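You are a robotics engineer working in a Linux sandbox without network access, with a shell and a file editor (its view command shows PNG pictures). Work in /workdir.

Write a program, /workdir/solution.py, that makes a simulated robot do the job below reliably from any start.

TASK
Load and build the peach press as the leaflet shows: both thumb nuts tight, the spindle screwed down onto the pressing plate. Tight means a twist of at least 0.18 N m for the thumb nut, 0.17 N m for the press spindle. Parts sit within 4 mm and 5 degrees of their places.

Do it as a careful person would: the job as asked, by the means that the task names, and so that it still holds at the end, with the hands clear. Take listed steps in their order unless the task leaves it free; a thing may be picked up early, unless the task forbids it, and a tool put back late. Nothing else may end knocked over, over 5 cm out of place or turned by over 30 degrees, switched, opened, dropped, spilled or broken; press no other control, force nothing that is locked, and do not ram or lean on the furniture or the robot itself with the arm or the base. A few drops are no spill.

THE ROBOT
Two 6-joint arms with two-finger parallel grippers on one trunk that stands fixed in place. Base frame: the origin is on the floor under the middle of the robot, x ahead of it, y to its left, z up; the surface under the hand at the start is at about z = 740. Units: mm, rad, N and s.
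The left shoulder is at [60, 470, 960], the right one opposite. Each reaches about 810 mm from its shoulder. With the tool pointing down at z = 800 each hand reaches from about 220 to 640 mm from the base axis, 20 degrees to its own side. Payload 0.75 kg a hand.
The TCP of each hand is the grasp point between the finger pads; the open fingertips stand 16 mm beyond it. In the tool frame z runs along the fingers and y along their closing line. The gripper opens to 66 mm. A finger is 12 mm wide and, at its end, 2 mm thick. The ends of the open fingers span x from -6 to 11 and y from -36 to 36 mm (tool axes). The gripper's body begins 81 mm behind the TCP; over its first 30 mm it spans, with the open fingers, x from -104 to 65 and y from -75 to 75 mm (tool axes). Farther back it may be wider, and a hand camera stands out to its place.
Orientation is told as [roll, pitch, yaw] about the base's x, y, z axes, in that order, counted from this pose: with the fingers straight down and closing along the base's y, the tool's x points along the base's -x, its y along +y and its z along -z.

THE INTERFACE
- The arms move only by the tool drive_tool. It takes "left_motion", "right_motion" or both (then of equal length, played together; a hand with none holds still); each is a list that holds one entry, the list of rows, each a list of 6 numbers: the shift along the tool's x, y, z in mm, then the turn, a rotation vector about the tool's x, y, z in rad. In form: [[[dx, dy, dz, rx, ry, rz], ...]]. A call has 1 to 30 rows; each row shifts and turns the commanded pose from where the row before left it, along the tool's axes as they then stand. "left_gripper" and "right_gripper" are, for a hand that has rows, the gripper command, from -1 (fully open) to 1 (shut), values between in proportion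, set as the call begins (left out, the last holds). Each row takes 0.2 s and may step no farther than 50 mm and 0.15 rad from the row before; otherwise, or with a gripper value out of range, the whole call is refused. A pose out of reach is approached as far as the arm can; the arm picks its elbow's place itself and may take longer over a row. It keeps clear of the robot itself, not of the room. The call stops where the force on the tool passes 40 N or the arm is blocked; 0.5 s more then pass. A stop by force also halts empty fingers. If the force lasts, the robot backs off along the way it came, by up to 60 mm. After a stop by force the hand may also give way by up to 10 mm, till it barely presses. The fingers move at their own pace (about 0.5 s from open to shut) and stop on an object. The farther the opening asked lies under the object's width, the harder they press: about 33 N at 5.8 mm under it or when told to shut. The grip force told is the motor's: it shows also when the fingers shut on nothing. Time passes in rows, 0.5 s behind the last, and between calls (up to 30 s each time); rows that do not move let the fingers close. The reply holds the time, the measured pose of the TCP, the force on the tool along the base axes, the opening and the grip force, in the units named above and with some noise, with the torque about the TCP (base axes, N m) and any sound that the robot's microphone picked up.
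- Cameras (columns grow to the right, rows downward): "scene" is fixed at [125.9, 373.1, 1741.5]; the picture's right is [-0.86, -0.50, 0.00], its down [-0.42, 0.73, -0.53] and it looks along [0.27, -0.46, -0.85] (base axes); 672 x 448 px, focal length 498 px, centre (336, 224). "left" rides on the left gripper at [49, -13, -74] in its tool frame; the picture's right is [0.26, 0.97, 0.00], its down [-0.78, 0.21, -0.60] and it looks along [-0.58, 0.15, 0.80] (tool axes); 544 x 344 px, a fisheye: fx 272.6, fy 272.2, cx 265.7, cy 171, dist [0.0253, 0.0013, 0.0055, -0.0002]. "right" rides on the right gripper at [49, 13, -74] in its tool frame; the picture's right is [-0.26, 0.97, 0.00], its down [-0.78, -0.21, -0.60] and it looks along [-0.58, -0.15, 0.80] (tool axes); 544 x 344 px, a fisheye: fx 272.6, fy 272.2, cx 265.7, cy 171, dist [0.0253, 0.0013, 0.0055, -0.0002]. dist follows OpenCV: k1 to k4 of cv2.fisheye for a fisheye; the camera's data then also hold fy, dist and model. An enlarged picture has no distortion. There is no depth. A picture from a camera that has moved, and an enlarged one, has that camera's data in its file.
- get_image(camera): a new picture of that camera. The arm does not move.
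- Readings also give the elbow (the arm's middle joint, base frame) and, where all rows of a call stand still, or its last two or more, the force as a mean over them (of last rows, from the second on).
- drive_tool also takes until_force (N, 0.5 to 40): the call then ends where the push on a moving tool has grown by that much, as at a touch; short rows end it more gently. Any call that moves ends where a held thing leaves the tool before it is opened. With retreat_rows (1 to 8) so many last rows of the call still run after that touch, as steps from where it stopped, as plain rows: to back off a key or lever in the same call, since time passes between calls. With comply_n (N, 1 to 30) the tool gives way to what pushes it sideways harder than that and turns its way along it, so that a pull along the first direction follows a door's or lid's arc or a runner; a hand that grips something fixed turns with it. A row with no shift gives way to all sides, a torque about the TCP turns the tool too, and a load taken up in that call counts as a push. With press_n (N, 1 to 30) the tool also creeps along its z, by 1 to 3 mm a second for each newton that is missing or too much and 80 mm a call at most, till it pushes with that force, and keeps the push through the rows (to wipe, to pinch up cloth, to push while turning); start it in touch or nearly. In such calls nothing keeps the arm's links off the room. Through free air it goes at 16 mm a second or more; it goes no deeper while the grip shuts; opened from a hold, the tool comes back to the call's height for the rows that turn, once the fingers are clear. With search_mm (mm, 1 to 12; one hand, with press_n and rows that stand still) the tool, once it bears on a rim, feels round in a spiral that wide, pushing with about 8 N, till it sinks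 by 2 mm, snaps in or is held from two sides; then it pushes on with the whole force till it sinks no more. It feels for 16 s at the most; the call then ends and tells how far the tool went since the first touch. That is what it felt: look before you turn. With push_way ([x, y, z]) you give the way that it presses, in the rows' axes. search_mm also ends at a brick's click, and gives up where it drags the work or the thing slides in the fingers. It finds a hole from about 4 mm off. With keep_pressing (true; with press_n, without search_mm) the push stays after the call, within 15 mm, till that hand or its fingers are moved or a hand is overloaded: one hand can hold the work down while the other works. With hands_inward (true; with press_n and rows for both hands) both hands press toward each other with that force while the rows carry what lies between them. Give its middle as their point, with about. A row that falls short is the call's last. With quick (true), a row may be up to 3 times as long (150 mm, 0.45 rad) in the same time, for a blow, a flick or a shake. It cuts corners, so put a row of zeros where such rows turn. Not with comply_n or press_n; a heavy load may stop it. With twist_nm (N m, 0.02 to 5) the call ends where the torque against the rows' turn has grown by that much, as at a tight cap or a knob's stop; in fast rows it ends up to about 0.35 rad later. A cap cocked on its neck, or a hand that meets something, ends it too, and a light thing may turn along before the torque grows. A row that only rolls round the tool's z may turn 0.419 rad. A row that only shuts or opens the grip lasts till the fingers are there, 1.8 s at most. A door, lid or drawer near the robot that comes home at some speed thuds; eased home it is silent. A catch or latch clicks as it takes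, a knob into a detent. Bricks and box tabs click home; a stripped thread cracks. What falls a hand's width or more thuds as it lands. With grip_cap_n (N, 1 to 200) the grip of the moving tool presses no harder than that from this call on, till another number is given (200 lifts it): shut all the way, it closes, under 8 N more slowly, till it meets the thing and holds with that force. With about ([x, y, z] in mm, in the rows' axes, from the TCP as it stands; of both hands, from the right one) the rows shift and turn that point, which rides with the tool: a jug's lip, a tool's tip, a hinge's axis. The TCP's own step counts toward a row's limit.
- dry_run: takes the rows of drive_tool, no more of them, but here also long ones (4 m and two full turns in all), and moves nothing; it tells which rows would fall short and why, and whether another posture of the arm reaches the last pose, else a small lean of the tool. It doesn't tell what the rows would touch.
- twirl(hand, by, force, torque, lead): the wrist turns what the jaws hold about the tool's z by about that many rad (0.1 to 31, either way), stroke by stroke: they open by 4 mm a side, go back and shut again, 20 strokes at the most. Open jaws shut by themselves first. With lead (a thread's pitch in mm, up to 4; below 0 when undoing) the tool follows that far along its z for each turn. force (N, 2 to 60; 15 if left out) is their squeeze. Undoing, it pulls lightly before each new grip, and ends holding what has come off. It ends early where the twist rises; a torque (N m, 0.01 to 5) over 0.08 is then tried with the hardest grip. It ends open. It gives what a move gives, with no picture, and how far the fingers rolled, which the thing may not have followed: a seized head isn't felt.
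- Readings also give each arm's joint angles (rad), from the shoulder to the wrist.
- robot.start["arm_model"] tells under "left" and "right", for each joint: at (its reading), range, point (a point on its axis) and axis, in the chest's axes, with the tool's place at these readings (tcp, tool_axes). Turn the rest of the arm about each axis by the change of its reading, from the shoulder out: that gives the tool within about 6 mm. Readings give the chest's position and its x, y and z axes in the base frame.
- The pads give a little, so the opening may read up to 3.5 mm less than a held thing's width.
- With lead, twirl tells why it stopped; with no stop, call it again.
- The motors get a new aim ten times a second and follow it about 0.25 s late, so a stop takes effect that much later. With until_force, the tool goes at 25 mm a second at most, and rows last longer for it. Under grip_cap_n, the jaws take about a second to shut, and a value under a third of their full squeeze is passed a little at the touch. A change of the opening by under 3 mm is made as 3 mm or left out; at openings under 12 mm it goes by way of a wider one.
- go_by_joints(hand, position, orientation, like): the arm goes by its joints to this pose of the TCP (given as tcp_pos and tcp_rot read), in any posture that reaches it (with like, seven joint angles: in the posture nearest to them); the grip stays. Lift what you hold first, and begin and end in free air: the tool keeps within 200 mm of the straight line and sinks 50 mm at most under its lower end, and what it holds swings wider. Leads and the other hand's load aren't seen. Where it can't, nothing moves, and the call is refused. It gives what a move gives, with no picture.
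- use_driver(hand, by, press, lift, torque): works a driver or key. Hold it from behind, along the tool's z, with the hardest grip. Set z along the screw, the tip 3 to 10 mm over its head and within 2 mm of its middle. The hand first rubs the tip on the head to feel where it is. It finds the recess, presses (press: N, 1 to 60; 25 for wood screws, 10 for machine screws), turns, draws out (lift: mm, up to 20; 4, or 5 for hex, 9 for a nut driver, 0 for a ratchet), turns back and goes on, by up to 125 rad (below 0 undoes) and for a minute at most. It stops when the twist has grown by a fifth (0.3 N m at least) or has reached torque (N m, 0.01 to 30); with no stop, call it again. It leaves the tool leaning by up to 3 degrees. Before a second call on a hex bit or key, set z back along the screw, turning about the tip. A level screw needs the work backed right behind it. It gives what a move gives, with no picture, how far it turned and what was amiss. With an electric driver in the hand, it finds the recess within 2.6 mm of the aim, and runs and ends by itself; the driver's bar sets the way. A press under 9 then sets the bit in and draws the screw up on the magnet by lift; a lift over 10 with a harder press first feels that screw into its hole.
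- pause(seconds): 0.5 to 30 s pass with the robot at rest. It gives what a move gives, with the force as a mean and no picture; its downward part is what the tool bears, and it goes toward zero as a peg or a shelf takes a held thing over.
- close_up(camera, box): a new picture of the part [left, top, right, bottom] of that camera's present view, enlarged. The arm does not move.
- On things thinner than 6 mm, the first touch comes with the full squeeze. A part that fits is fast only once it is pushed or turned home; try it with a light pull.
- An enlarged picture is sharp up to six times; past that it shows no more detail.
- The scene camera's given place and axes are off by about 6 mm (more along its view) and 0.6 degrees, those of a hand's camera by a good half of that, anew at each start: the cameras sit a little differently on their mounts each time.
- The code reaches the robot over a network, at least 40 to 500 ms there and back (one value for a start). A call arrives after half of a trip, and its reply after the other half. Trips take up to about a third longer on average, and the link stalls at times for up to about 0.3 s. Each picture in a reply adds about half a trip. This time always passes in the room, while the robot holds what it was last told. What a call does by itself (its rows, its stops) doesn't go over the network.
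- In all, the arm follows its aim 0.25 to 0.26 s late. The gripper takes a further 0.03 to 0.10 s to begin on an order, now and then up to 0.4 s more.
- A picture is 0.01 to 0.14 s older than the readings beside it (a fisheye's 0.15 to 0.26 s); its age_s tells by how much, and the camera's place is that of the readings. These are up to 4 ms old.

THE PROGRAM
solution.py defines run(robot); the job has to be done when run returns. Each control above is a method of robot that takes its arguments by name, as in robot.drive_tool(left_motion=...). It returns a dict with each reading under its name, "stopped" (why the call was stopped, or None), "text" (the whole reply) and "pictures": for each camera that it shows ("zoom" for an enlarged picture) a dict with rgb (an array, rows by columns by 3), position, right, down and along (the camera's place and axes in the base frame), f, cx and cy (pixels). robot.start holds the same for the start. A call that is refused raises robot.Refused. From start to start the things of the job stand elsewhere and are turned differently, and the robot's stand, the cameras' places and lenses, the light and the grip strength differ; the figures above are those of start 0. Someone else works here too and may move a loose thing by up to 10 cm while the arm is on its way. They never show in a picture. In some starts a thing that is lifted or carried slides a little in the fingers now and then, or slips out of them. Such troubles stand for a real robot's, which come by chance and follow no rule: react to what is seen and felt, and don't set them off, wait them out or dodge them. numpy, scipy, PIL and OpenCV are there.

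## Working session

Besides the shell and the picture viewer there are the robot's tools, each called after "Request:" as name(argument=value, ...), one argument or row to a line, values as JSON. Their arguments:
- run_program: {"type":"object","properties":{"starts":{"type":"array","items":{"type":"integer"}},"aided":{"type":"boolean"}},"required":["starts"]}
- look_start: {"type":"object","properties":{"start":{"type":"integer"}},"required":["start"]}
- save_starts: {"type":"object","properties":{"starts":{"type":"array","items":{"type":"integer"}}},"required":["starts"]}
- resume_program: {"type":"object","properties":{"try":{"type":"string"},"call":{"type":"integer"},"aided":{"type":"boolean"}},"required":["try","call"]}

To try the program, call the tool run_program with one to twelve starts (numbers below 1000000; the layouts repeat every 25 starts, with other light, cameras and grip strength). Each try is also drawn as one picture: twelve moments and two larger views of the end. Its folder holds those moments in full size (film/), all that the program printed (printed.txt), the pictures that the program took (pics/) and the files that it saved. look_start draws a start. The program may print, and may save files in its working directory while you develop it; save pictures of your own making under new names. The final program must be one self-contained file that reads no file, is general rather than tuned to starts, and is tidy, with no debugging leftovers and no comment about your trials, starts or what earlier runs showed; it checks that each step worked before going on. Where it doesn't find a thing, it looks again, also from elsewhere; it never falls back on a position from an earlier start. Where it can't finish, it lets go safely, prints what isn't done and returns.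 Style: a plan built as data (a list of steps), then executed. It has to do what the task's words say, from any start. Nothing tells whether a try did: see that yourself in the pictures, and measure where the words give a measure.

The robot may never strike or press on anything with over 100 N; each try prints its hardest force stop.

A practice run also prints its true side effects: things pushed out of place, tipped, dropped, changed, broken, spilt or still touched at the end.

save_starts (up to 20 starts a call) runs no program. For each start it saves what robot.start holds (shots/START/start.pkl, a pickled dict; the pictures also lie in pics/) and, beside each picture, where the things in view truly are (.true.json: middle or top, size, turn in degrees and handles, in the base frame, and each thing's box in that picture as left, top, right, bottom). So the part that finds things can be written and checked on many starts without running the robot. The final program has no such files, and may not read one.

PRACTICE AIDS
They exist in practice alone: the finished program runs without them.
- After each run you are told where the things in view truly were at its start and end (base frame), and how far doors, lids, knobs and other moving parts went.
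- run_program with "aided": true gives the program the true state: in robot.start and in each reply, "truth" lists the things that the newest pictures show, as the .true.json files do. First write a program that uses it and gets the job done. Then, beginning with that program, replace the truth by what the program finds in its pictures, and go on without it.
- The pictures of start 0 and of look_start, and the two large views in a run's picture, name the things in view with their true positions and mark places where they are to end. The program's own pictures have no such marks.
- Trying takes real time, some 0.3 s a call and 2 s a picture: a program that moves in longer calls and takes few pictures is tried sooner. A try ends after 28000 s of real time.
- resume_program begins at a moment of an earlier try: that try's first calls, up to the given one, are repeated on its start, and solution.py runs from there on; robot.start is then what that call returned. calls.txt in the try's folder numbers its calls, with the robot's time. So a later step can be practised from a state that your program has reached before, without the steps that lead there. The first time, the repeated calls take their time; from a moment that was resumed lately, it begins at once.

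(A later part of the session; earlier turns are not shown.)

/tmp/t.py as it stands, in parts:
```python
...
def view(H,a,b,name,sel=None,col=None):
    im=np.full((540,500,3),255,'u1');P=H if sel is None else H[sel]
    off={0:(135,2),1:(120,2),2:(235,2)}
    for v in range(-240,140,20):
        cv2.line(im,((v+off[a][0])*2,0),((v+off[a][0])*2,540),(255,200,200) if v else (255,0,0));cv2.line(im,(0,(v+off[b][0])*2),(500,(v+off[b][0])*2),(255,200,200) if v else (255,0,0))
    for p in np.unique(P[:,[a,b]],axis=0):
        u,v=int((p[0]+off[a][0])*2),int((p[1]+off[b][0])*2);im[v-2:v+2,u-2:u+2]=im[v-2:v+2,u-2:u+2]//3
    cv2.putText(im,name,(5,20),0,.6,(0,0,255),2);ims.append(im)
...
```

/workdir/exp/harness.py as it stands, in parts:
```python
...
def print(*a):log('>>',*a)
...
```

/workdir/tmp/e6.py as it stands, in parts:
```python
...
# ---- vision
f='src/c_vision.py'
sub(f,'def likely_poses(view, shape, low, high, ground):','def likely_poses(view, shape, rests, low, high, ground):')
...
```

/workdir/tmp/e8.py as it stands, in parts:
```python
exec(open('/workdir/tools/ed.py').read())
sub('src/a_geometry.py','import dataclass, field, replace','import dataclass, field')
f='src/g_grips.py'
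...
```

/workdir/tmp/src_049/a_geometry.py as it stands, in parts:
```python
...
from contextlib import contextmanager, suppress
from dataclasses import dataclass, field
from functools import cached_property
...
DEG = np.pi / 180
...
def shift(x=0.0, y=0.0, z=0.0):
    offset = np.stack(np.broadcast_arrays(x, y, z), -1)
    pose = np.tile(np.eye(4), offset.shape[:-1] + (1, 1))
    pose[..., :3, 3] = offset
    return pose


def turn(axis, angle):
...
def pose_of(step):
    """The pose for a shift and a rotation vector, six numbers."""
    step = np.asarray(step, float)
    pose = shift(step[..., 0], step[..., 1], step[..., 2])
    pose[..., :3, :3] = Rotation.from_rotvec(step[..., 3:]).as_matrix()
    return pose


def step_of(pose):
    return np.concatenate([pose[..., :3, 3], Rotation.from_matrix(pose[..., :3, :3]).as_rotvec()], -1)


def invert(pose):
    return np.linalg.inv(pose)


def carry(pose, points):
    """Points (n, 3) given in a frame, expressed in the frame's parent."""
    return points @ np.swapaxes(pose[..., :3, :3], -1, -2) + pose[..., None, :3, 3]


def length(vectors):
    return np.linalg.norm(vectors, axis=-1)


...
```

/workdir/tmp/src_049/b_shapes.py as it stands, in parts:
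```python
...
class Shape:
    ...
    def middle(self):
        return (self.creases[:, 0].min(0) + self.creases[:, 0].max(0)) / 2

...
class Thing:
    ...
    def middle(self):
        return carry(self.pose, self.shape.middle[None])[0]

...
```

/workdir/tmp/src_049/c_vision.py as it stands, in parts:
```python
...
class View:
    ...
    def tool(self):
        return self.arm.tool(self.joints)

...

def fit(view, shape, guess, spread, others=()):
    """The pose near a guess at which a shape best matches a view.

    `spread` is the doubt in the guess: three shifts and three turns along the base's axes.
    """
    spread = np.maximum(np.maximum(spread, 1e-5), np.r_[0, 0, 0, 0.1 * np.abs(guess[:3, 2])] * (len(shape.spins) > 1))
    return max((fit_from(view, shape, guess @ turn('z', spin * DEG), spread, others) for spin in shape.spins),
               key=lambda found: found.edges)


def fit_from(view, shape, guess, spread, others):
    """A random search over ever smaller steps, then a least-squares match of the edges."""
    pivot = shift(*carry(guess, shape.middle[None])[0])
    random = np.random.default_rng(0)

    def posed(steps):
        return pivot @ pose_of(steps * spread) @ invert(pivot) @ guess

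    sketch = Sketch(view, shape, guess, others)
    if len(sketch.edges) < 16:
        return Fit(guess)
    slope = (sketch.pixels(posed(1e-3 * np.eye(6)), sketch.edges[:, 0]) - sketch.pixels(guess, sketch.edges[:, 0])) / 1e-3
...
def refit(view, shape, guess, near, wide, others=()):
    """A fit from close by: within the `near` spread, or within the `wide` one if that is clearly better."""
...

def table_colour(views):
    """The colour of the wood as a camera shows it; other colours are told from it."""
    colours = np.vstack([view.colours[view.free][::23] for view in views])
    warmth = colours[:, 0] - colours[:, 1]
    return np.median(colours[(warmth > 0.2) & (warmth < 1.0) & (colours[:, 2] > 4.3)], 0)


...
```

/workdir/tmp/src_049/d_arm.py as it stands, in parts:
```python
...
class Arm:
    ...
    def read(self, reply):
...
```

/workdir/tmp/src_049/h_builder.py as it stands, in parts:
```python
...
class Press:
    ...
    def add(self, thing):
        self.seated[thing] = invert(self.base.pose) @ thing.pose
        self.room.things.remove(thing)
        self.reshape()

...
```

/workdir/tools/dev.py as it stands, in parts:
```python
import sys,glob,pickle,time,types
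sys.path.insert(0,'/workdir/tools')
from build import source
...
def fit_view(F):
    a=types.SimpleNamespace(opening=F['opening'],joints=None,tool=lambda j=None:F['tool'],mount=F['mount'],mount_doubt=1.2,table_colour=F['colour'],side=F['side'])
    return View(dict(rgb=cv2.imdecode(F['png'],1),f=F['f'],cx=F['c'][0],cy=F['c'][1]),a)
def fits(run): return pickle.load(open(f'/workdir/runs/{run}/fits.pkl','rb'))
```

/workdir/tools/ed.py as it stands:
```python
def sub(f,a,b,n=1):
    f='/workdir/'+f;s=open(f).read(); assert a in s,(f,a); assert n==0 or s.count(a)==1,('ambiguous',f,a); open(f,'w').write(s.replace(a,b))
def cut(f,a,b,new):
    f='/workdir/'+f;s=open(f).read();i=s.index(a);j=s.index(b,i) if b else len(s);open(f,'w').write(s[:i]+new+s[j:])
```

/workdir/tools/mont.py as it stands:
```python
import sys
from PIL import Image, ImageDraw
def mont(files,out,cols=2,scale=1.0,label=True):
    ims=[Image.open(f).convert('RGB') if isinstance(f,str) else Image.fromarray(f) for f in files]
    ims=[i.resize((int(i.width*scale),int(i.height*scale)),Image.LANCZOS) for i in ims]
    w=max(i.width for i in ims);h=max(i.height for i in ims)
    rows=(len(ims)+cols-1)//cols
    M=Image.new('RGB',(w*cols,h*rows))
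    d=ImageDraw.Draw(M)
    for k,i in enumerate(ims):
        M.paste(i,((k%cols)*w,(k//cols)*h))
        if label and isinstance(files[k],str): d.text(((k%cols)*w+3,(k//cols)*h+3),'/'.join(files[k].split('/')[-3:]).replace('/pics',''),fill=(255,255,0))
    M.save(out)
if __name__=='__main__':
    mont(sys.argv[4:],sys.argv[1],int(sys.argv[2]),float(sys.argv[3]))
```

```bash
cd /workdir && python tools/stack.py 049_start1{1,2,3,4,5,6,7} 046_start{3,4,5,6,7,10} 2>&1 | sed 's/; /;/g' | cut -c1-700; cat tools/stack.py
```

```text
== 049_start11
 3@270: pan[-1,-1];3@308: drain[-2,-1];4@331: ring1[-7,-2];4@334: ring1[-5,0];4@352: ring0[-3,0];5@397: divider[-2,0];6@433: ring1[-2,0];7@472: ring1[0,-1] divider[0,1];7@500: drain[-1,-1] divider[0,2] ring0[-2,0];7@530: ring1[0,0] divider[0,3];7@564: drain[-1,0] sleeve[-1,1] divider[0,1];7@584: drain[-2,-1] ring1[-3,0] divider[-6,-2] ring0[-3,-1];7@612: sleeve[-3,-1] ring1[-1,0] divider[-3,-1];8@654: ring1[-1,-1] pressing[-1,0];9@740: base[-8, -6] sleeve[-2,-1] pressing[-1,-1];9@768: bar[1,0];10@808: pressing[-1,0];10@995: drain[-1,-1];10@1040: base[-4, -6];11@1066: drain[-2,-1] sleeve[-2,0] ring1[-1,0];12@1331: sleeve[-2,-1];12@1361: base[0, -1];
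== 049_start12
 3@124: pan[1,-1];3@154: pan[0,0] drain[-1,1];4@176: ring1[-1,1];4@187: ring0[-1,-1];5@231: divider[-1,1];6@266: ring1[-3,0];7@328: drain[-1,0] sleeve[-2,-2] ring0[-2,-1] divider[-3,0] ring1[-4,-2];8@368: sleeve[-2,0] pressing[-3,0];9@433: bar[0,0];12@874: pan[-1,0] ring0[-3,-2] divider[-3,-1];
== 049_start13
 3@234: pan[0,1];3@277: drain[0,1];4@303: ring1[-2,0];4@313: ring0[0,2];5@351: divider[1,0];6@397: ring1[-1,1];7@451: sleeve[2,0] ring0[0,1] divider[2,1] ring1[0,1];8@494: ring1[0,0] pressing[2,0];9@537: bar[0,1];10@667: drain[0,0];11@820: drain[0,1];12@951: drain[0,0];12@979: bar[0,0];12@987: sleeve[2,-1];
== 049_start14
 3@169: pan[-1,0];3@210: drain[-1,0];4@232: ring1[-3,-2];4@250: ring0[-2,-1];5@297: divider[0,1];6@338: ring1[-1,1] divider[-1,1];7@393: drain[-1,1] sleeve[0,2] divider[-1,2] ring0[-2,2];8@434: ring1[-1,0] pressing[0,1];9@483: bar[0,0];10@523: base[-1, 0] divider[0,1];10@603: bar[1,-1];10@615: bar[1,0];10@627: bar[1,-1];11@720: bar[0,-1];11@753: bar[1,-1];11@811: bar[0,-1];12@1045: ring0[-2,1];
== 049_start15
 3@157: pan[-1,0];3@187: drain[0,1];4@211: ring1[0,-1];4@221: ring0[-2,0];5@265: divider[-1,0];6@305: ring1[0,1];7@358: sleeve[-1,2] divider[0,0] ring0[-1,0];8@409: drain[-1,1] sleeve[-2,2] divider[-1,1] pressing[-2,3];9@463: bar[0,-1];11@637: base[0, -1] pressing[-2,4];11@664: base[0, 1];11@715: divider[-1,0];11@729: divider[-1,1];11@821: pressing[-2,3];11@864: pan[0,0] drain[0,1];12@904: pan[0,1];12@994: pan[-1,1];12@1004: pan[-1,0];12@1021: drain[-1,1];12@1059: base[0, -1];12@1073: pressing[-3,4];
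== 049_start16
 3@180: pan[0,0];3@224: drain[0,-1];4@249: ring1[1,-3];4@262: ring0[-1,-1];5@311: divider[0,0];6@345: ring1[-4,0];6@393: ring1[0,-1] divider[1,0];7@458: drain[0,0] sleeve[0,0] ring1[-1,-1] divider[0,0] ring0[-1,0];8@507: sleeve[-1,1] ring1[0,-1] pressing[0,1];9@545: bar[-1,-1];10@581: drain[-1,0] sleeve[-2,1];10@679: base[-1, 0] sleeve[-1,1] pressing[0,0] bar[0,0];11@846: pressing[0,1];12@879: pressing[0,0];12@1047: pan[0,-1] drain[0,-1] ring0[-1,-1];12@1060: divider[0,-1];
== 049_start17
 3@227: pan[0,0];3@265: pan[0,1] drain[1,0];4@304: ring0[0,-1];5@351: ring0[-1,-1] divider[1,1];6@389: ring0[0,-1] divider[2,0] ring1[2,-2];7@442: sleeve[1,2] ring1[3,-2];8@491: drain[0,1] sleeve[2,1] ring0[0,0] divider[1,2] ring1[2,0] pressing[2,2];9@569: bar[0,0];10@797: ring0[-1,0];10@845: ring1[1,0];11@889: ring1[2,0];11@965: ring1[1,0];11@1010: ring1[2,0];11@1022: ring1[1,0];12@1359: sleeve[1,1];12@1408: pan[0,0] divider[0,2];12@1420: ring1[1,-1];12@1434: ring0[-1,-1] divider[0,1] bar[-1,-1];
== 046_start3
 3@140: pan[0,0];3@210: drain[-1,0];4@231: ring1[-1,-2];4@250: ring0[-3,-1];4@269: pan[-1,0] ring1[-2,-1];4@282: ring0[-1,1];5@354: divider[0,0];6@390: pan[0,0] ring1[-1,-2];7@447: sleeve[0,1] ring0[-1,0] divider[-1,0];8@487: sleeve[1,1] pressing[0,2];9@543: drain[0,0] divider[0,0] pressing[1,2] bar[1,0];10@676: bar[0,0];11@763: divider[-1,0];11@805: divider[0,0];11@833: bar[1,0];11@855: base[1, 0];12@959: base[-1, 0];12@1000: divider[-1,0];12@1010: bar[0,0];
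== 046_start4
 3@180: pan[0,2];3@211: drain[1,2];4@234: ring1[0,1];4@245: ring0[0,2];5@281: divider[1,3];6@317: divider[0,3] ring1[0,4];7@376: sleeve[2,3] ring0[0,3] divider[2,3] ring1[1,3];8@422: pressing[2,3];9@472: bar[0,1];10@504: divider[1,3] pressing[1,3] bar[0,0];11@618: pan[0,1] ring0[0,2];11@668: pressing[1,2];11@675: pressing[1,3];11@686: ring0[0,3];11@733: ring0[0,2];12@774: divider[1,2] pressing[1,2];12@814: divider[1,3];12@837: divider[1,2];12@862: sleeve[2,2];
== 046_start5
 3@157: pan[0,1];3@205: drain[0,2];4@231: ring1[-1,1];4@244: ring0[-1,1];5@290: divider[-1,2];6@324: ring1[-1,2];7@372: sleeve[-1,3] divider[-1,3];8@408: ring1[-1,1] pressing[-2,2];9@452: bar[0,0];10@553: base[0, 1];11@627: base[0, -1] pressing[-1,2];11@661: pressing[-2,2];12@778: pressing[-1,2];12@839: pan[-1,1] sleeve[-2,3] divider[-2,2] ring0[-2,1] pressing[-2,2] bar[-1,0];12@898: ring1[-2,1] pressing[-2,1];12@930: ring1[-2,0];12@952: drain[0,1] pressing[-3,1];
== 046_start6
 3@234: pan[0,1];3@273: pan[-1,1] drain[-1,1];4@300: ring1[0,-1];4@310: ring0[-1,2];5@347: divider[-2,2];6@385: ring1[-2,1];7@448: drain[-1,2] sleeve[0,1] divider[-1,2] ring1[-1,2];8@484: drain[-1,1] sleeve[-1,2] ring1[-1,1] pressing[0,2];9@522: drain[-1,2] bar[0,1];10@557: ring1[0,1];10@575: pan[0,1];11@685: drain[0,1];11@719: base[-1, 0] sleeve[0,1] ring0[0,1] pressing[1,2];11@764: sleeve[0,2];11@790: sleeve[0,1];11@801: pan[0,0];11@816: bar[0,0];12@887: divider[0,1] pressing[1,1];12@1082: ring1[0,0];
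== 046_start7
 3@200: pan[0,0];3@240: drain[-1,1];4@275: ring0[-1,0];5@317: divider[0,1];6@353: ring1[-1,1];7@406: pan[0,1] drain[0,1] sleeve[1,0] ring0[0,1] divider[0,2] ring1[0,1];8@447: pressing[1,0];9@498: ring0[0,2] bar[0,1];10@595: ring0[0,1];10@607: ring0[-1,1];10@651: sleeve[0,0];10@661: pan[-1,1];11@792: pressing[0,0];11@816: base[0, -1] pressing[1,0];12@929: pan[0,1];12@950: drain[0,0] sleeve[1,0] ring0[0,1] pressing[1,-1] bar[0,0];12@1043: drain[0,1];12@1064: drain[0,0] divider[0,1] ring1[0,0];12@1075: pan[0,0] sleeve[1,-1];12@1086: ring0[-1,1];
== 046_start10
 3@139: pan[-1,0];3@174: drain[-1,0];4@201: ring1[-4,-1];4@213: ring0[-2,0];5@254: divider[0,0];6@301: ring1[-1,-1];7@361: drain[0,0] sleeve[0,1] ring0[-1,-1];8@411: pressing[0,2];9@518: bar[0,0];10@608: ring0[-1,0];11@687: ring1[0,-1];11@704: divider[1,0];11@787: pan[0,0] ring1[0,0];12@846: ring1[0,-1];12@866: pan[-1,0];
# stack.py RUN... : history of the stack's true offsets from the base, from log.txt
import sys,re,numpy as np
for run in sys.argv[1:]:
    print('==',run);base=None;last={};step=''
    for l in open(f'/workdir/runs/{run}/log.txt'):
        m=re.search(r'== (\d+)',l)
        if m:step=m[1]
        if '~' not in l:continue
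        out=[]
        for k,x,y,z,yaw,t in re.findall(r'(\w+)\((-?\d+),(-?\d+),(\d+),(-?\d+),(\d+)\)',l):
            p=np.array([int(x),int(y)])
            if k=='base':
                if base is not None and (p!=base).any():out.append(f'base{(p-base).tolist()}')
                base=p;continue
            if base is None or int(z)>{'pan':766,'drain':761,'ring0':773,'divider':783,'ring1':794,'sleeve':790,'pressing':821,'bar':864}.get(k,0):continue
            d=(p-base).tolist()
            if last.get(k)!=d:out.append(f'{k}{d}'.replace(' ',''))
            last[k]=d
        if out:print(f' {step}@{l[1:].split()[0]}:',*out,end=';')
    print()
```

```bash
cd /workdir && cat > tmp/e1.py <<'EOF'
import sys;sys.path.insert(0,'/workdir/tools')
from ed import *
sub('src/a_geometry.py','from dataclasses import dataclass, field','from dataclasses import dataclass, field, replace')
cut('src/c_vision.py','def fit(view','    random = np.random','''def fit(view, shape, guess, spread, others=(), pivot=None):
    """The pose near a guess at which a shape best matches a view.

    `spread` is the doubt in the guess: three shifts and three turns along the axes of the frame `pivot`,
    which by default are the base's axes through the shape's middle.
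    """
    pivot = shift(*carry(guess, shape.middle[None])[0]) if pivot is None else pivot
    spinning = 0.1 * np.abs(guess[:3, 2] @ pivot[:3, :3]) * (len(shape.spins) > 1)
    spread = np.maximum(np.maximum(spread, 1e-5), np.r_[0, 0, 0, spinning])
    return max((fit_from(view, shape, guess @ turn('z', spin * DEG), spread, others, pivot) for spin in shape.spins),
               key=lambda found: found.edges)


def fit_from(view, shape, guess, spread, others, pivot):
    """A random search over ever smaller steps, then a least-squares match of the edges."""
''')
sub('src/c_vision.py','def table_colour(views):','''def fit_held(view, shape, guess):
    """A fit of the held thing, which may have slid along the pads and swung between them.

    Only edges count here, as the hand shades the thing and is mirrored in it.
    """
    plain = replace(shape, paints={})
    near, slid = (fit(view, plain, guess, spread, pivot=view.tool)
                  for spread in ([1.5, 1.5, 1.5, 0.035, 0.035, 0.035], [4.5, 2, 4.5, 0.06, 0.2, 0.06]))
    return slid if slid.edges > near.edges + 0.025 else near


def table_colour(views):''')
EOF
python tmp/e1.py && cat > tmp/t_held.py <<'EOF'
exec(open('/workdir/tools/dev.py').read())
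import collections,lib
rng=np.random.default_rng(1);R=collections.defaultdict(list);t0=time.time()
for run in sys.argv[1:]:
    seen=set()
    for F in fits(run):
        if F['who']!='measure_load' or F['n'] in seen:continue
        seen.add(F['n']);v=fit_view(F);sh=getattr(lib,F['name'])
        a=fit_held(v,sh,F['guess']);d0=step_of(invert(F['pose'])@a.pose)
        def diff(p,q):
            return length(carry(p,sh.middle[None])[0]-carry(q,sh.middle[None])[0]),np.arccos(np.clip(p[:3,2]@q[:3,2],-1,1))/DEG
        e,r=diff(F['pose'],a.pose)
        if e>1.2 or r>2.5:print(run,F['n'],F['name'],'differs',round(e,1),round(r,1),'e',round(a.edges,2))
        g=v.tool@pose_of(rng.normal(size=6)*[3,.7,3,.02,.12,.02])@invert(v.tool)@a.pose
        b=fit_held(v,sh,g);c=refit(v,sh,g,[1.5]*3+[.035]*3,[5]*3+[.15]*3)
        R[F['name']].append((a.edges,b.edges,*diff(a.pose,b.pose),c.edges,*diff(a.pose,c.pose)))
for k,x in R.items():
    x=np.array(x);bad=(x[:,2]>1.2)|(x[:,3]>2.5);old=(x[:,5]>1.2)|(x[:,6]>2.5)
    print(k,len(x),'e',np.percentile(x[:,0],[0,10,50]).round(2),'new bad',bad.sum(),x[bad,:4].round(2).tolist(),'old bad',old.sum())
print(time.time()-t0)
EOF
(python tmp/t_held.py 049_start1{1,2,3,4} > tmp/h1.txt &  python tmp/t_held.py 049_start1{5,6,7,9} > tmp/h2.txt; wait); cat tmp/h1.txt tmp/h2.txt
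```

```text
049_start11 453 SLEEVE differs 1.8 5.4 e 0.9
049_start11 472 SLEEVE differs 1.3 3.5 e 0.91
049_start11 1245 SPINDLE differs 4.0 6.3 e 0.64
049_start12 288 SLEEVE differs 1.8 3.5 e 0.91
BAR 7 e [0.8  0.8  0.82] new bad 0 [] old bad 2
NUT 11 e [0.74 0.75 0.8 ] new bad 0 [] old bad 1
PAN 4 e [0.63 0.64 0.67] new bad 0 [] old bad 1
DRAIN 4 e [0.89 0.9  0.92] new bad 0 [] old bad 1
RING 9 e [0.79 0.81 0.85] new bad 0 [] old bad 0
DIVIDER 4 e [0.69 0.7  0.77] new bad 0 [] old bad 2
SLEEVE 9 e [0.8  0.81 0.9 ] new bad 0 [] old bad 2
PRESSER 4 e [0.78 0.78 0.81] new bad 0 [] old bad 0
SPINDLE 5 e [0.64 0.64 0.75] new bad 1 [[0.64, 0.56, 5.01, 9.05]] old bad 1
69.8480703830719
049_start16 897 SPINDLE differs 2.4 3.1 e 0.6
049_start19 625 NUT differs 2.9 2.6 e 0.67
049_start19 629 NUT differs 2.1 1.0 e 0.47
PAN 5 e [0.63 0.64 0.65] new bad 0 [] old bad 2
DRAIN 4 e [0.84 0.85 0.89] new bad 0 [] old bad 0
RING 9 e [0.74 0.77 0.83] new bad 0 [] old bad 2
DIVIDER 4 e [0.72 0.74 0.86] new bad 1 [[0.72, 0.72, 1.34, 2.71]] old bad 0
SLEEVE 6 e [0.8  0.8  0.84] new bad 0 [] old bad 2
PRESSER 4 e [0.78 0.78 0.81] new bad 0 [] old bad 0
BAR 5 e [0.83 0.83 0.83] new bad 0 [] old bad 0
NUT 12 e [0.47 0.67 0.79] new bad 2 [[0.67, 0.65, 1.96, 0.64], [0.47, 0.41, 4.94, 9.28]] old bad 5
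SPINDLE 13 e [0.49 0.51 0.75] new bad 1 [[0.6, 0.58, 2.33, 3.99]] old bad 3
101.31925845146179
```

```bash
cd /workdir && for s in 11 12 15 16 17; do echo "== $s"; grep -v "torque grew" runs/049_start$s/log.txt | awk '/== 12/{f=1} f' | grep -v "stroke\|~ \|measure SPINDLE\|tighten\|tilt [01] " | sed 's/ [0-9]*s [0-9]*\]/]/' | cut -c1-130 | head -42; done
```

```text
== 11
[1221] == 12 spindle down onto the pressing plate, tight
[1226]   recheck SPINDLE e0.70 p1.00 s1.00 moved [ 0.2  3.3 -2.1] [ 1.8  0.  -0.3] truth [6.9 2.4 0.4]
[1241]   grip right 48.8 32.9 tilt 41 q [-0.61, 0.51, 2.18, 1.35, 0.68, -2.55]
[1245]   measure_load SPINDLE e0.57 p0.50 s0.78 moved [0.9 0.5 0.3] [-0.3  0.5  0.1] truth [ 3.2  1.  -2.9]
[1245]   measure_load SPINDLE e0.56 p0.53 s0.79 moved [-0.3  9.   1.2] [ 7.1 -2.5 58.6] truth [ 4.8 -2.3 -2.3]
[1245]   measure PRESS e0.62 p0.71 s0.32 moved [-0.4 -1.2  0.2] [-0.4  0.4 -0.3] truth [3.9 3.1 3.5]
[1269]   measure PRESS e0.61 p0.77 s0.42 moved [0.1 0.3 0.2] [-0.2  0.3  0.1] truth [3.9 3.1 3.5]
[1269]   is_seated SPINDLE e0.72 p0.60 s1.00 moved [ 3.4  0.2 -4.2] [-0.  -1.6 -0.5] truth [ 0.9  2.1 -4.6]
[1275]   measure PRESS e0.62 p0.85 s0.60 moved [0.4 0.5 0.4] [-0.3  0.2 -0. ] truth [4.2 3.7 3.7]
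[1404] >> press spindle: tight at 0.37 N m
[1404] == 13 hands clear
[1407] == end
== 12
[720] == 12 spindle down onto the pressing plate, tight
[726]   recheck SPINDLE e0.58 p1.00 s1.00 moved [0.4 1.  0.6] [-1.  -2.3 45.8] truth [1.3 5.5 1.8]
[726]   recheck SPINDLE e0.58 p1.00 s1.00 moved [0.4 1.  0.6] [-1.1 -2.4 45.3] truth [1.3 5.5 1.9]
[736]   grip right 48.3 27.3 tilt 15 q [0.27, 0.89, 1.16, 0.12, 0.88, 0.65]
[740]   measure_load SPINDLE e0.64 p0.57 s0.76 moved [-0.2 -0.9 -0.6] [-0.4  0.3 28.9] truth [ 2.   5.3 -0.1]
[740]   measure_load SPINDLE e0.58 p0.82 s0.79 moved [ -0.2 -17.5   7.4] [-13.    4.9  31.6] truth [ 1.9 13.1  6.7]
[740]   measure PRESS e0.72 p0.50 s0.09 moved [ 0.7 -0.9  1.2] [-0.1  0.3 -0.2] truth [0.6 3.8 3.9]
[755]   measure PRESS e0.51 p0.50 s0.43 moved [0.  0.5 0.7] [0.1 0.2 1. ] truth [0.5 4.1 3.4]
[755]   is_seated SPINDLE e0.65 p0.71 s0.75 moved [-1.2 -1.5 -0.7] [-0.1  0.4 54. ] truth [ 1.5  5.9 -0.5]
[755]   is_seated SPINDLE e0.66 p0.63 s0.72 moved [-1.4 -2.5 -0.6] [-0.4  0.5  0.5] truth [ 1.2  6.8 -0.5]
[755] >> press spindle: it does not sit well, taking it up again
[759]   recheck SPINDLE e0.78 p0.99 s1.00 moved [-1.8  0.4 -2.6] [ 0.6 -0.6  6.4] truth [ 2.1  4.7 -2.5]
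[775]   measure_load SPINDLE e0.85 p0.91 s0.71 moved [-0.8 -0.   0.2] [ 0.3  0.4 59.4] truth [ 1.7  5.5 -2.3]
[775]   measure PRESS e0.55 p0.61 s0.70 moved [ 0.  -0.1  0.5] [-0.1 -0.  -1. ] truth [0.3 4.2 3.2]
[799]   measure PRESS e0.56 p0.68 s0.69 moved [-0.3 -0.3  0.4] [-0.1  0.3 -0. ] truth [0.3 4.  3.1]
[799]   is_seated SPINDLE e0.84 p0.82 s1.00 moved [ 1.   0.6 -2.3] [ 0.  -0.3  0.5] truth [ 1.9  4.4 -2.4]
[804]   measure PRESS e0.61 p0.71 s0.64 moved [0.  0.4 0.2] [ 0.   0.  -0.1] truth [0.  4.3 3. ]
[918] >> press spindle: tight at 0.41 N m
[918] == 13 hands clear
[921] == end
== 15
[898] == 12 spindle down onto the pressing plate, tight
[904]   recheck SPINDLE e0.67 p1.00 s1.00 moved [ 1.7 -2.1 -1.8] [-0.2 -1.   4.9] truth [ 1.  -2.9 -2. ]
[919] >> press spindle: no hold, trying again
[928]   recheck SPINDLE e0.66 p1.00 s1.00 moved [ 2.4 -0.3 -2.2] [ 0.7 -1.5  6.9] truth [ 0.6 -2.3 -2.2]
[928]   recheck SPINDLE e0.67 p1.00 s1.00 moved [ 2.1 -0.3 -2.1] [-0.1 -1.6 66.4] truth [ 0.6 -2.3 -2. ]
[945]   grip right 47.8 33.0 tilt 30 q [0.14, 1.06, 0.91, 0.28, 0.68, 1.86]
[950]   measure_load SPINDLE e0.79 p0.93 s0.71 moved [-2.5  4.5 -0.3] [ 2.9  0.8 15.4] truth [-1.7 -1.4  1.3]
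[950]   measure PRESS e0.68 p0.57 s0.56 moved [-0.7 -2.3  1.6] [ 0.1 -0.1 -0.2] truth [-2.4 -1.5  4.7]
[953]   measure_load SPINDLE e0.79 p0.93 s0.69 moved [-0.2  0.4  0.1] [0.2 0.1 1. ] truth [-2.  -1.7  1.2]
[953]   measure PRESS e0.65 p0.41 s0.56 moved [-0.2  0.5  1.9] [ 0.2 -0.1  0. ] truth [-2.3 -1.9  5. ]
[969]   measure PRESS e0.73 p0.30 s0.49 moved [-0.6 -0.6  1.3] [-0.  -0.1  0.1] truth [-1.6 -1.8  4.4]
[969]   is_seated SPINDLE e0.86 p0.57 s0.83 moved [ 2.3 -3.7 -0.7] [-0.9 -0.4 -0.9] truth [-2.   2.1  0.1]
[975]   measure PRESS e0.73 p0.77 s0.64 moved [ 1.6  2.  -1.1] [0.2 0.1 0.1] truth [-3.7 -3.   2. ]
[1137] >> press spindle: tight at 0.36 N m
[1137] == 13 hands clear
[1140] == end
== 16
[873] == 12 spindle down onto the pressing plate, tight
[879]   recheck SPINDLE e0.71 p1.00 s1.00 moved [ 0.6 -0.9 -1.9] [-0.7  0.1 -5. ] truth [-2.9 -9.  -1.4]
[892]   grip right 48.8 33.0 tilt 42 q [0.4, 0.92, 1.27, -0.91, 0.87, 1.81]
[897]   measure_load SPINDLE e0.56 p0.07 s0.79 moved [-0.6 -0.3 -4. ] [-0.9  0.6  4.6] truth [ 0.4 -4.3 -3.1]
[897]   measure_load SPINDLE e0.60 p0.08 s0.81 moved [-1.4  1.8 -4.5] [0.7 1.2 4.1] truth [ 0.1 -3.3 -3.6]
[897]   measure PRESS e0.60 p0.80 s0.19 moved [ 0.3 -0.7  0.3] [ 0.1 -0.5 -0.1] truth [ 0.6 -4.4  4.3]
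[922]   measure PRESS e0.54 p0.88 s0.38 moved [0.3 0.1 0.9] [-0.1  0.3  0. ] truth [-0.5 -3.6 -4.1]
[922]   is_seated SPINDLE e0.68 p0.14 s1.00 moved [ 1.9 -0.1 -4.5] [-0.   0.5 49.5] truth [ 0.9 -3.7 -4.1]
[922]   is_seated SPINDLE e0.72 p0.16 s0.88 moved [18.4 -9.7 -1.5] [-13.   -8.6  50.9] truth [ 9.1 -7.6 -2.3]
[922] >> press spindle: it does not sit well, taking it up again
[926]   recheck SPINDLE e0.81 p0.95 s1.00 moved [ 1.2 -0.3 -2.9] [-0.1 -0.7  6.4] truth [ 1.  -3.5 -2.5]
[946]   measure_load SPINDLE e0.87 p0.95 s0.65 moved [ 0.9 -0.   0.7] [-0.2 -0.8 59.3] truth [ 0.8 -3.  -1.3]
[946]   measure PRESS e0.67 p0.81 s0.93 moved [-0.7  0.1 -0.5] [ 0.  -0.   0.1] truth [ 0.2 -4.4  3.5]
[975]   measure PRESS e0.61 p0.89 s0.63 moved [ 0.5 -0.3  0.2] [ 0.2 -0.2 -0. ] truth [ 0.5 -3.7  4.2]
[975]   is_seated SPINDLE e0.87 p1.00 s1.00 moved [ 0.4 -1.1 -1.9] [-0.4 -0.  -0.3] truth [ 1.1 -3.5 -2.2]
[980]   measure PRESS e0.66 p0.80 s0.81 moved [-0.8  0.4 -1.3] [ 0.1  0.2 -0.3] truth [ 0.3 -4.4  2.6]
[1079] >> press spindle: tight at 0.36 N m
[1079] == 13 hands clear
[1082] == end
== 17
[1048] == 12 spindle down onto the pressing plate, tight
[1053]   recheck SPINDLE e0.55 p0.89 s1.00 moved [0.3 0.3 1.6] [0.4 0.4 0.7] truth [12.1  7.4  0.2]
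[1053]   recheck SPINDLE e0.55 p0.89 s1.00 moved [0.3 0.4 1.5] [0.4 0.3 1. ] truth [12.   7.4  0.2]
[1066] >> press spindle: no hold, trying again
[1076]   recheck SPINDLE e0.54 p0.89 s1.00 moved [-0.2  0.9  0.1] [0.6 0.6 0.3] truth [12.4  7.9  0.2]
[1076]   recheck SPINDLE e0.55 p0.89 s1.00 moved [-0.1  0.8  0.2] [ 0.7  0.7 -0.4] truth [12.6  7.8  0.1]
[1090]   grip right 47.7 33.1 tilt 22 q [-0.12, 1.06, 0.84, 0.13, 0.92, 0.2]
[1095]   measure_load SPINDLE e0.53 p0.91 s0.72 moved [ 0.4  0.3 -0.5] [-1.3 -1.  -0.7] truth [ 6.1  6.8 -0.4]
[1095]   measure_load SPINDLE e0.55 p0.90 s0.76 moved [ 0.8 -0.1 -0.2] [-1.7 -0.4 56.5] truth [ 5.9  7.3 -0.1]
[1095]   measure PRESS e0.00 p0.00 s0.00 moved [-0. -0.  0.] [0. 0. 0.] truth [ 4.1  3.2 -5.9]
[1095]   measure PRESS e0.00 p0.00 s0.00 moved [-0. -0.  0.] [0. 0. 0.] truth [ 4.1  3.2 -5.9]
[1095] >> press base: looking for it again
[1105]   measure_load SPINDLE e0.53 p0.91 s0.71 moved [ 0.3 -0.3  0.6] [ 0.2  0.2 -1.2] truth [ 6.2  6.7 -0.2]
[1105]   measure_load SPINDLE e0.52 p0.90 s0.72 moved [ 0.7  0.4 -0.2] [ 0.2 -1.   0.7] truth [ 6.3  5.9 -0.9]
[1105]   measure PRESS e0.00 p0.00 s0.00 moved [ 0. -0.  0.] [ 0.  0. -0.] truth [ 4.1  2.5 -5.9]
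[1105]   measure PRESS e0.00 p0.00 s0.00 moved [ 0. -0.  0.] [ 0.  0. -0.] truth [ 4.1  2.5 -5.9]
[1105] >> press base: looking for it again
[1114]   measure_load SPINDLE e0.51 p0.91 s0.71 moved [-0. -0. -0.] [ 0.1  0.  -0.2] truth [5.2 7.  0.5]
[1114]   measure_load SPINDLE e0.53 p0.92 s0.73 moved [ 0.2 -0.3  0. ] [-0.3 -0.2  1.9] truth [5.1 7.  0.6]
[1114]   measure PRESS e0.00 p0.00 s0.00 moved [0. 0. 0.] [0. 0. 0.] truth [ 4.1  2.7 -5.9]
[1114]   measure PRESS e0.00 p0.00 s0.00 moved [0. 0. 0.] [0. 0. 0.] truth [ 4.1  2.7 -5.9]
[1114] >> press base: looking for it again
[1123]   measure_load SPINDLE e0.52 p0.92 s0.71 moved [-0.1  0.1 -0.1] [ 0.   0.  -0.1] truth [6.1 6.7 0.3]
[1123]   measure_load SPINDLE e0.52 p0.92 s0.71 moved [-0.2  0.1 -0.1] [ 0.1  0.1 -0. ] truth [6.1 6.7 0.3]
[1123]   measure PRESS e0.00 p0.00 s0.00 moved [0. 0. 0.] [0. 0. 0.] truth [ 4.1  2.6 -5.9]
[1123]   measure PRESS e0.00 p0.00 s0.00 moved [0. 0. 0.] [0. 0. 0.] truth [ 4.1  2.6 -5.9]
[1123] >> press base: looking for it again
[1130] >> press spindle: the press spindle could not be lined up with its place
[1134]   measure_load SPINDLE e0.47 p0.92 s0.61 moved [ 0.3 -0.1 -0.1] [-0.  -0.3  0.1] truth [ 4.3  4.3 -2.7]
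[1134]   measure_load SPINDLE e0.49 p0.92 s0.61 moved [ 0.4  1.1 -0.7] [ 0.2 -1.3  1.9] truth [ 3.3  3.8 -1.9]
[1145]   recheck SPINDLE e0.59 p0.71 s0.93 moved [ 1.7  0.3 -2.7] [-1.   5.5 46.9] truth [ 3.9  4.8 -2.4]
[1145]   recheck SPINDLE e0.60 p0.75 s0.92 moved [ 1.6  0.4 -2.8] [-1.2  5.5 45.8] truth [ 3.8  4.7 -2.2]
[1146] >> press spindle: looking for it again
[1156]   recheck SPINDLE e0.64 p0.97 s1.00 moved [ 3.7 -0.6 -1.3] [-0.7 -0.8 59.3] truth [ 3.6  4.1 -3.3]
[1156]   recheck SPINDLE e0.63 p0.97 s1.00 moved [ 3.6 -0.7 -1.2] [-0.7 -0.8 59.4] truth [ 3.6  4.1 -3.2]
[1169]   grip left 48.5 33.0 tilt 26 q [-0.88, 0.65, 1.7, -0.69, 0.7, -1.5]
[1173]   measure_load SPINDLE e0.72 p0.81 s0.78 moved [ 2.4 -1.1 -1.1] [-0.8 -0.3 57.1] truth [ 7.8  4.2 -0.4]
[1173]   measure PRESS e0.74 p0.75 s0.45 moved [-0.2  1.5 -0.5] [ 0.1 -0.1  0.2] truth [ 3.5  3.2 -6.4]
[1200]   measure PRESS e0.71 p0.32 s0.61 moved [ 1.5 -2.  -1.5] [-0.   0.2 -0.2] truth [8.1 4.9 1.5]
[1200]   is_seated SPINDLE e0.82 p1.00 s0.81 moved [-2.5 -0.8  0.6] [-0.4  0.8 61.8] truth [ 8.4  2.5 -1.4]
[1200] >> press spindle: it does not sit well, taking it up again
[1205]   recheck SPINDLE e0.73 p1.00 s0.99 moved [ 4.4 -1.7  0.4] [-0.2 -0.6  1.1] truth [ 6.3  5.2 -1.7]
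```

```bash
cd /workdir && python tools/mont.py tmp/m.png 3 0.9 runs/049_start17/ov1053.jpg runs/049_start17/ov1095.jpg runs/049_start15/ov0904.jpg runs/049_start12/ov0755.jpg runs/049_start16/ov0922.jpg runs/049_start11/ov1245.jpg; awk '$1>=1053 && $1<=1067' runs/049_start17/trace.txt | cut -c1-150;  awk '$1>=904 && $1<=920' runs/049_start15/trace.txt | cut -c1-150; grep -v "torque grew" runs/049_start17/log.txt | awk '/^\[1205/{f=1} f' | grep -v "stroke\|~ \|measure SPINDLE\|tighten\|tilt [01] " | sed 's/ [0-9]*s [0-9]*\]/]/' | cut -c1-130
```

```text
1054 1447 r grip<grasp<pick 1 [672.1, -527.0, 804.5] [-0.12, 0.91, 1.01, 0.12, 0.93, 0.2] F [-8, 0, 2] o 59.9 
1055 1448 r follow<straight<grasp 4 [684.0, -528.5, 781.4] [-0.12, 1.0, 0.91, 0.11, 0.93, 0.21] F [-12, 1, 2] o 59.9 
1056 1449 r settle<grasp<pick 1 [686.6, -528.0, 783.0] [-0.12, 1.0, 0.91, 0.12, 0.92, 0.2] F [-3, 1, 0] o 59.9 
1057 1450 r settle<grasp<pick 1 [688.0, -529.0, 783.4] [-0.12, 1.0, 0.91, 0.11, 0.92, 0.21] F [-3, 0, 0] o 59.9 
1058 1450 r settle<grasp<pick 1 [688.2, -528.8, 783.5] [-0.12, 1.0, 0.91, 0.11, 0.92, 0.21] F [2, -1, 0] o 59.9 
1059 1451 r settle<grasp<pick 1 [687.6, -528.3, 783.2] [-0.12, 1.0, 0.9, 0.11, 0.92, 0.22] F [-11, 1, 1] o 59.9 
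1060 1453 r settle<grasp<pick 4 [690.7, -527.7, 773.4] [-0.12, 1.03, 0.88, 0.11, 0.92, 0.22] F [-15, 1, 1] o 59.9 
1061 1454 r settle<grasp<pick 4 [691.0, -527.9, 761.7] [-0.12, 1.06, 0.87, 0.11, 0.91, 0.21] F [-6, 0, 1] o 59.9 
1062 1455 r settle<grasp<pick 1 [693.6, -528.1, 763.1] [-0.12, 1.06, 0.86, 0.11, 0.9, 0.21] F [2, -1, -1] o 59.9 
1063 1456 r settle<grasp<pick 1 [693.8, -528.0, 763.2] [-0.12, 1.06, 0.86, 0.11, 0.9, 0.21] F [-1, 1, -1] o 59.9 
1064 1457 r settle<grasp<pick 1 [694.5, -528.0, 764.7] [-0.12, 1.06, 0.85, 0.11, 0.91, 0.21] F [-12, 2, -2] o 59.9 
1065 1458 r settle<grasp<pick 1 [696.7, -528.3, 767.7] [-0.12, 1.06, 0.84, 0.11, 0.91, 0.21] F [-15, 3, 0] o 59.9 
1066 1458 r settle<grasp<pick 1 [696.5, -527.8, 767.9] [-0.12, 1.06, 0.84, 0.12, 0.91, 0.21] F [3, 0, 0] o 59.9 
1067 1459 r grip<let_go<grasp 1 [695.1, -527.6, 766.5] [-0.12, 1.06, 0.85, 0.12, 0.91, 0.21] F [5, -1, 0] o 59.9 
905 1433 r grip<grasp<pick 1 [688.4, -338.9, 811.9] [0.25, 0.92, 1.0, -0.18, 0.79, 2.29] F [5, 0, 3] o 60.1 
906 1435 r follow<straight<grasp 5 [701.0, -339.7, 789.8] [0.24, 1.01, 0.91, -0.18, 0.79, 2.28] F [-15, -3, 2] o 60.1 
907 1436 r settle<grasp<pick 4 [702.0, -340.9, 786.4] [0.24, 1.02, 0.88, -0.18, 0.8, 2.27] F [-12, -2, -1] o 60.1 
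908 1437 r settle<grasp<pick 1 [702.5, -340.9, 786.9] [0.24, 1.02, 0.88, -0.18, 0.8, 2.27] F [6, 2, 1] o 60.1 
909 1438 r settle<grasp<pick 1 [700.2, -340.2, 781.4] [0.24, 1.02, 0.9, -0.17, 0.78, 2.26] F [10, 4, -1] o 60.1 
910 1440 r settle<grasp<pick 4 [701.3, -341.7, 769.2] [0.23, 1.05, 0.89, -0.17, 0.77, 2.26] F [2, 2, 1] o 60.1 
911 1441 r settle<grasp<pick 1 [703.2, -342.3, 771.4] [0.23, 1.05, 0.88, -0.18, 0.77, 2.26] F [-8, -3, 0] o 60.1 
912 1443 r settle<grasp<pick 4 [707.3, -340.6, 775.2] [0.23, 1.06, 0.86, -0.17, 0.77, 2.26] F [-9, -2, 0] o 60.1 
913 1444 r settle<grasp<pick 1 [707.1, -341.0, 776.1] [0.23, 1.06, 0.86, -0.17, 0.78, 2.26] F [-2, -1, -2] o 60.1 
914 1445 r settle<grasp<pick 4 [708.5, -342.1, 767.3] [0.23, 1.09, 0.83, -0.17, 0.79, 2.25] F [-7, -2, 2] o 60.1 
915 1447 r settle<grasp<pick 4 [709.6, -342.1, 766.9] [0.23, 1.09, 0.82, -0.17, 0.8, 2.25] F [-8, -2, 4] o 60.1 
916 1448 r settle<grasp<pick 1 [711.2, -340.7, 767.5] [0.23, 1.09, 0.82, -0.16, 0.79, 2.25] F [3, 0, 2] o 60.1 
917 1449 r settle<grasp<pick 1 [711.3, -340.6, 767.0] [0.23, 1.09, 0.82, -0.17, 0.78, 2.26] F [7, 1, 4] o 59.8 
918 1450 r settle<grasp<pick 1 [711.0, -340.6, 766.8] [0.23, 1.09, 0.83, -0.17, 0.78, 2.26] F [17, 4, 5] o 59.3 
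919 1451 r settle<grasp<pick 1 [710.8, -340.6, 767.0] [0.23, 1.09, 0.83, -0.17, 0.78, 2.26] F [7, 2, 4] o 59.3 
920 1452 r grip<let_go<grasp 1 [710.5, -340.5, 766.9] [0.23, 1.09, 0.83, -0.17, 0.78, 2.26] F [7, 2, 2] o 59.3 
[1205]   recheck SPINDLE e0.73 p1.00 s0.99 moved [ 4.4 -1.7  0.4] [-0.2 -0.6  1.1] truth [ 6.3  5.2 -1.7]
[1224]   measure_load SPINDLE e0.91 p0.92 s0.71 moved [-0.8 -0.8  0.2] [-0.8  0.4 -0.1] truth [ 6.8  5.2 -2. ]
[1224]   measure PRESS e0.57 p0.44 s0.59 moved [-0.6  1.5  0.1] [-0.1 -0.5  0.2] truth [ 4.   3.3 -5.8]
[1247]   measure PRESS e0.56 p0.70 s0.54 moved [-0.2 -0.2  0.6] [-0.1  0.1 -0.1] truth [ 4.6  3.5 -5.4]
[1247]   is_seated SPINDLE e0.82 p1.00 s0.97 moved [ 0.2  0.3 -1.8] [-0.   0.  59.2] truth [ 6.2  5.  -1.8]
[1247] >> press spindle: it does not sit well, taking it up again
[1251]   recheck SPINDLE e0.71 p1.00 s0.97 moved [-0.9 -0.5 -1.7] [-0.3  0.2  0.4] truth [ 6.1  5.3 -1.6]
[1268]   measure_load SPINDLE e0.87 p1.00 s0.72 moved [-1.5  0.4 -0.1] [0.2 1.3 0.2] truth [ 7.   5.1 -2.1]
[1268]   measure PRESS e0.58 p0.52 s0.61 moved [0.1 0.2 0.2] [ 0.  -0.4  0. ] truth [ 4.1  3.2 -5.7]
[1293]   measure PRESS e0.56 p0.62 s0.50 moved [ 0.4 -0.2  0.3] [-0.  -0.6 -0. ] truth [ 4.4  3.2 -5.6]
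[1293]   is_seated SPINDLE e0.82 p1.00 s1.00 moved [-0.4 -0.2 -1.5] [-0.4 -0.5 59. ] truth [ 6.1  5.  -1.6]
[1293] >> press spindle: it does not sit well, taking it up again
[1297]   recheck SPINDLE e0.71 p1.00 s1.00 moved [-0.5  0.4 -1.7] [0.1 0.1 0.2] truth [ 6.   5.2 -1.9]
[1314]   measure_load SPINDLE e0.87 p1.00 s0.70 moved [-0.4  1.3  0.2] [0.8 0.1 0.2] truth [ 6.9  5.2 -2.3]
[1314]   measure PRESS e0.59 p0.42 s0.60 moved [-0.7  0.   0.4] [-0.1 -0.3  0. ] truth [ 4.   3.  -5.6]
[1337]   measure PRESS e0.59 p0.54 s0.52 moved [ 0.2  0.  -0.4] [-0.1 -0.2  0. ] truth [ 4.2  3.3 -6.4]
[1337]   is_seated SPINDLE e0.83 p1.00 s1.00 moved [-0.2  0.2 -0.9] [-0.1 -0.1 -0.8] truth [ 6.1  5.1 -1.8]
[1342]   measure PRESS e0.69 p0.76 s0.60 moved [0.1 0.4 0.9] [ 0.1 -0.2 -0.1] truth [ 4.2  3.5 -5.1]
[1450] >> press spindle: tight at 0.36 N m
[1450] == 13 hands clear
[1453] == end
```

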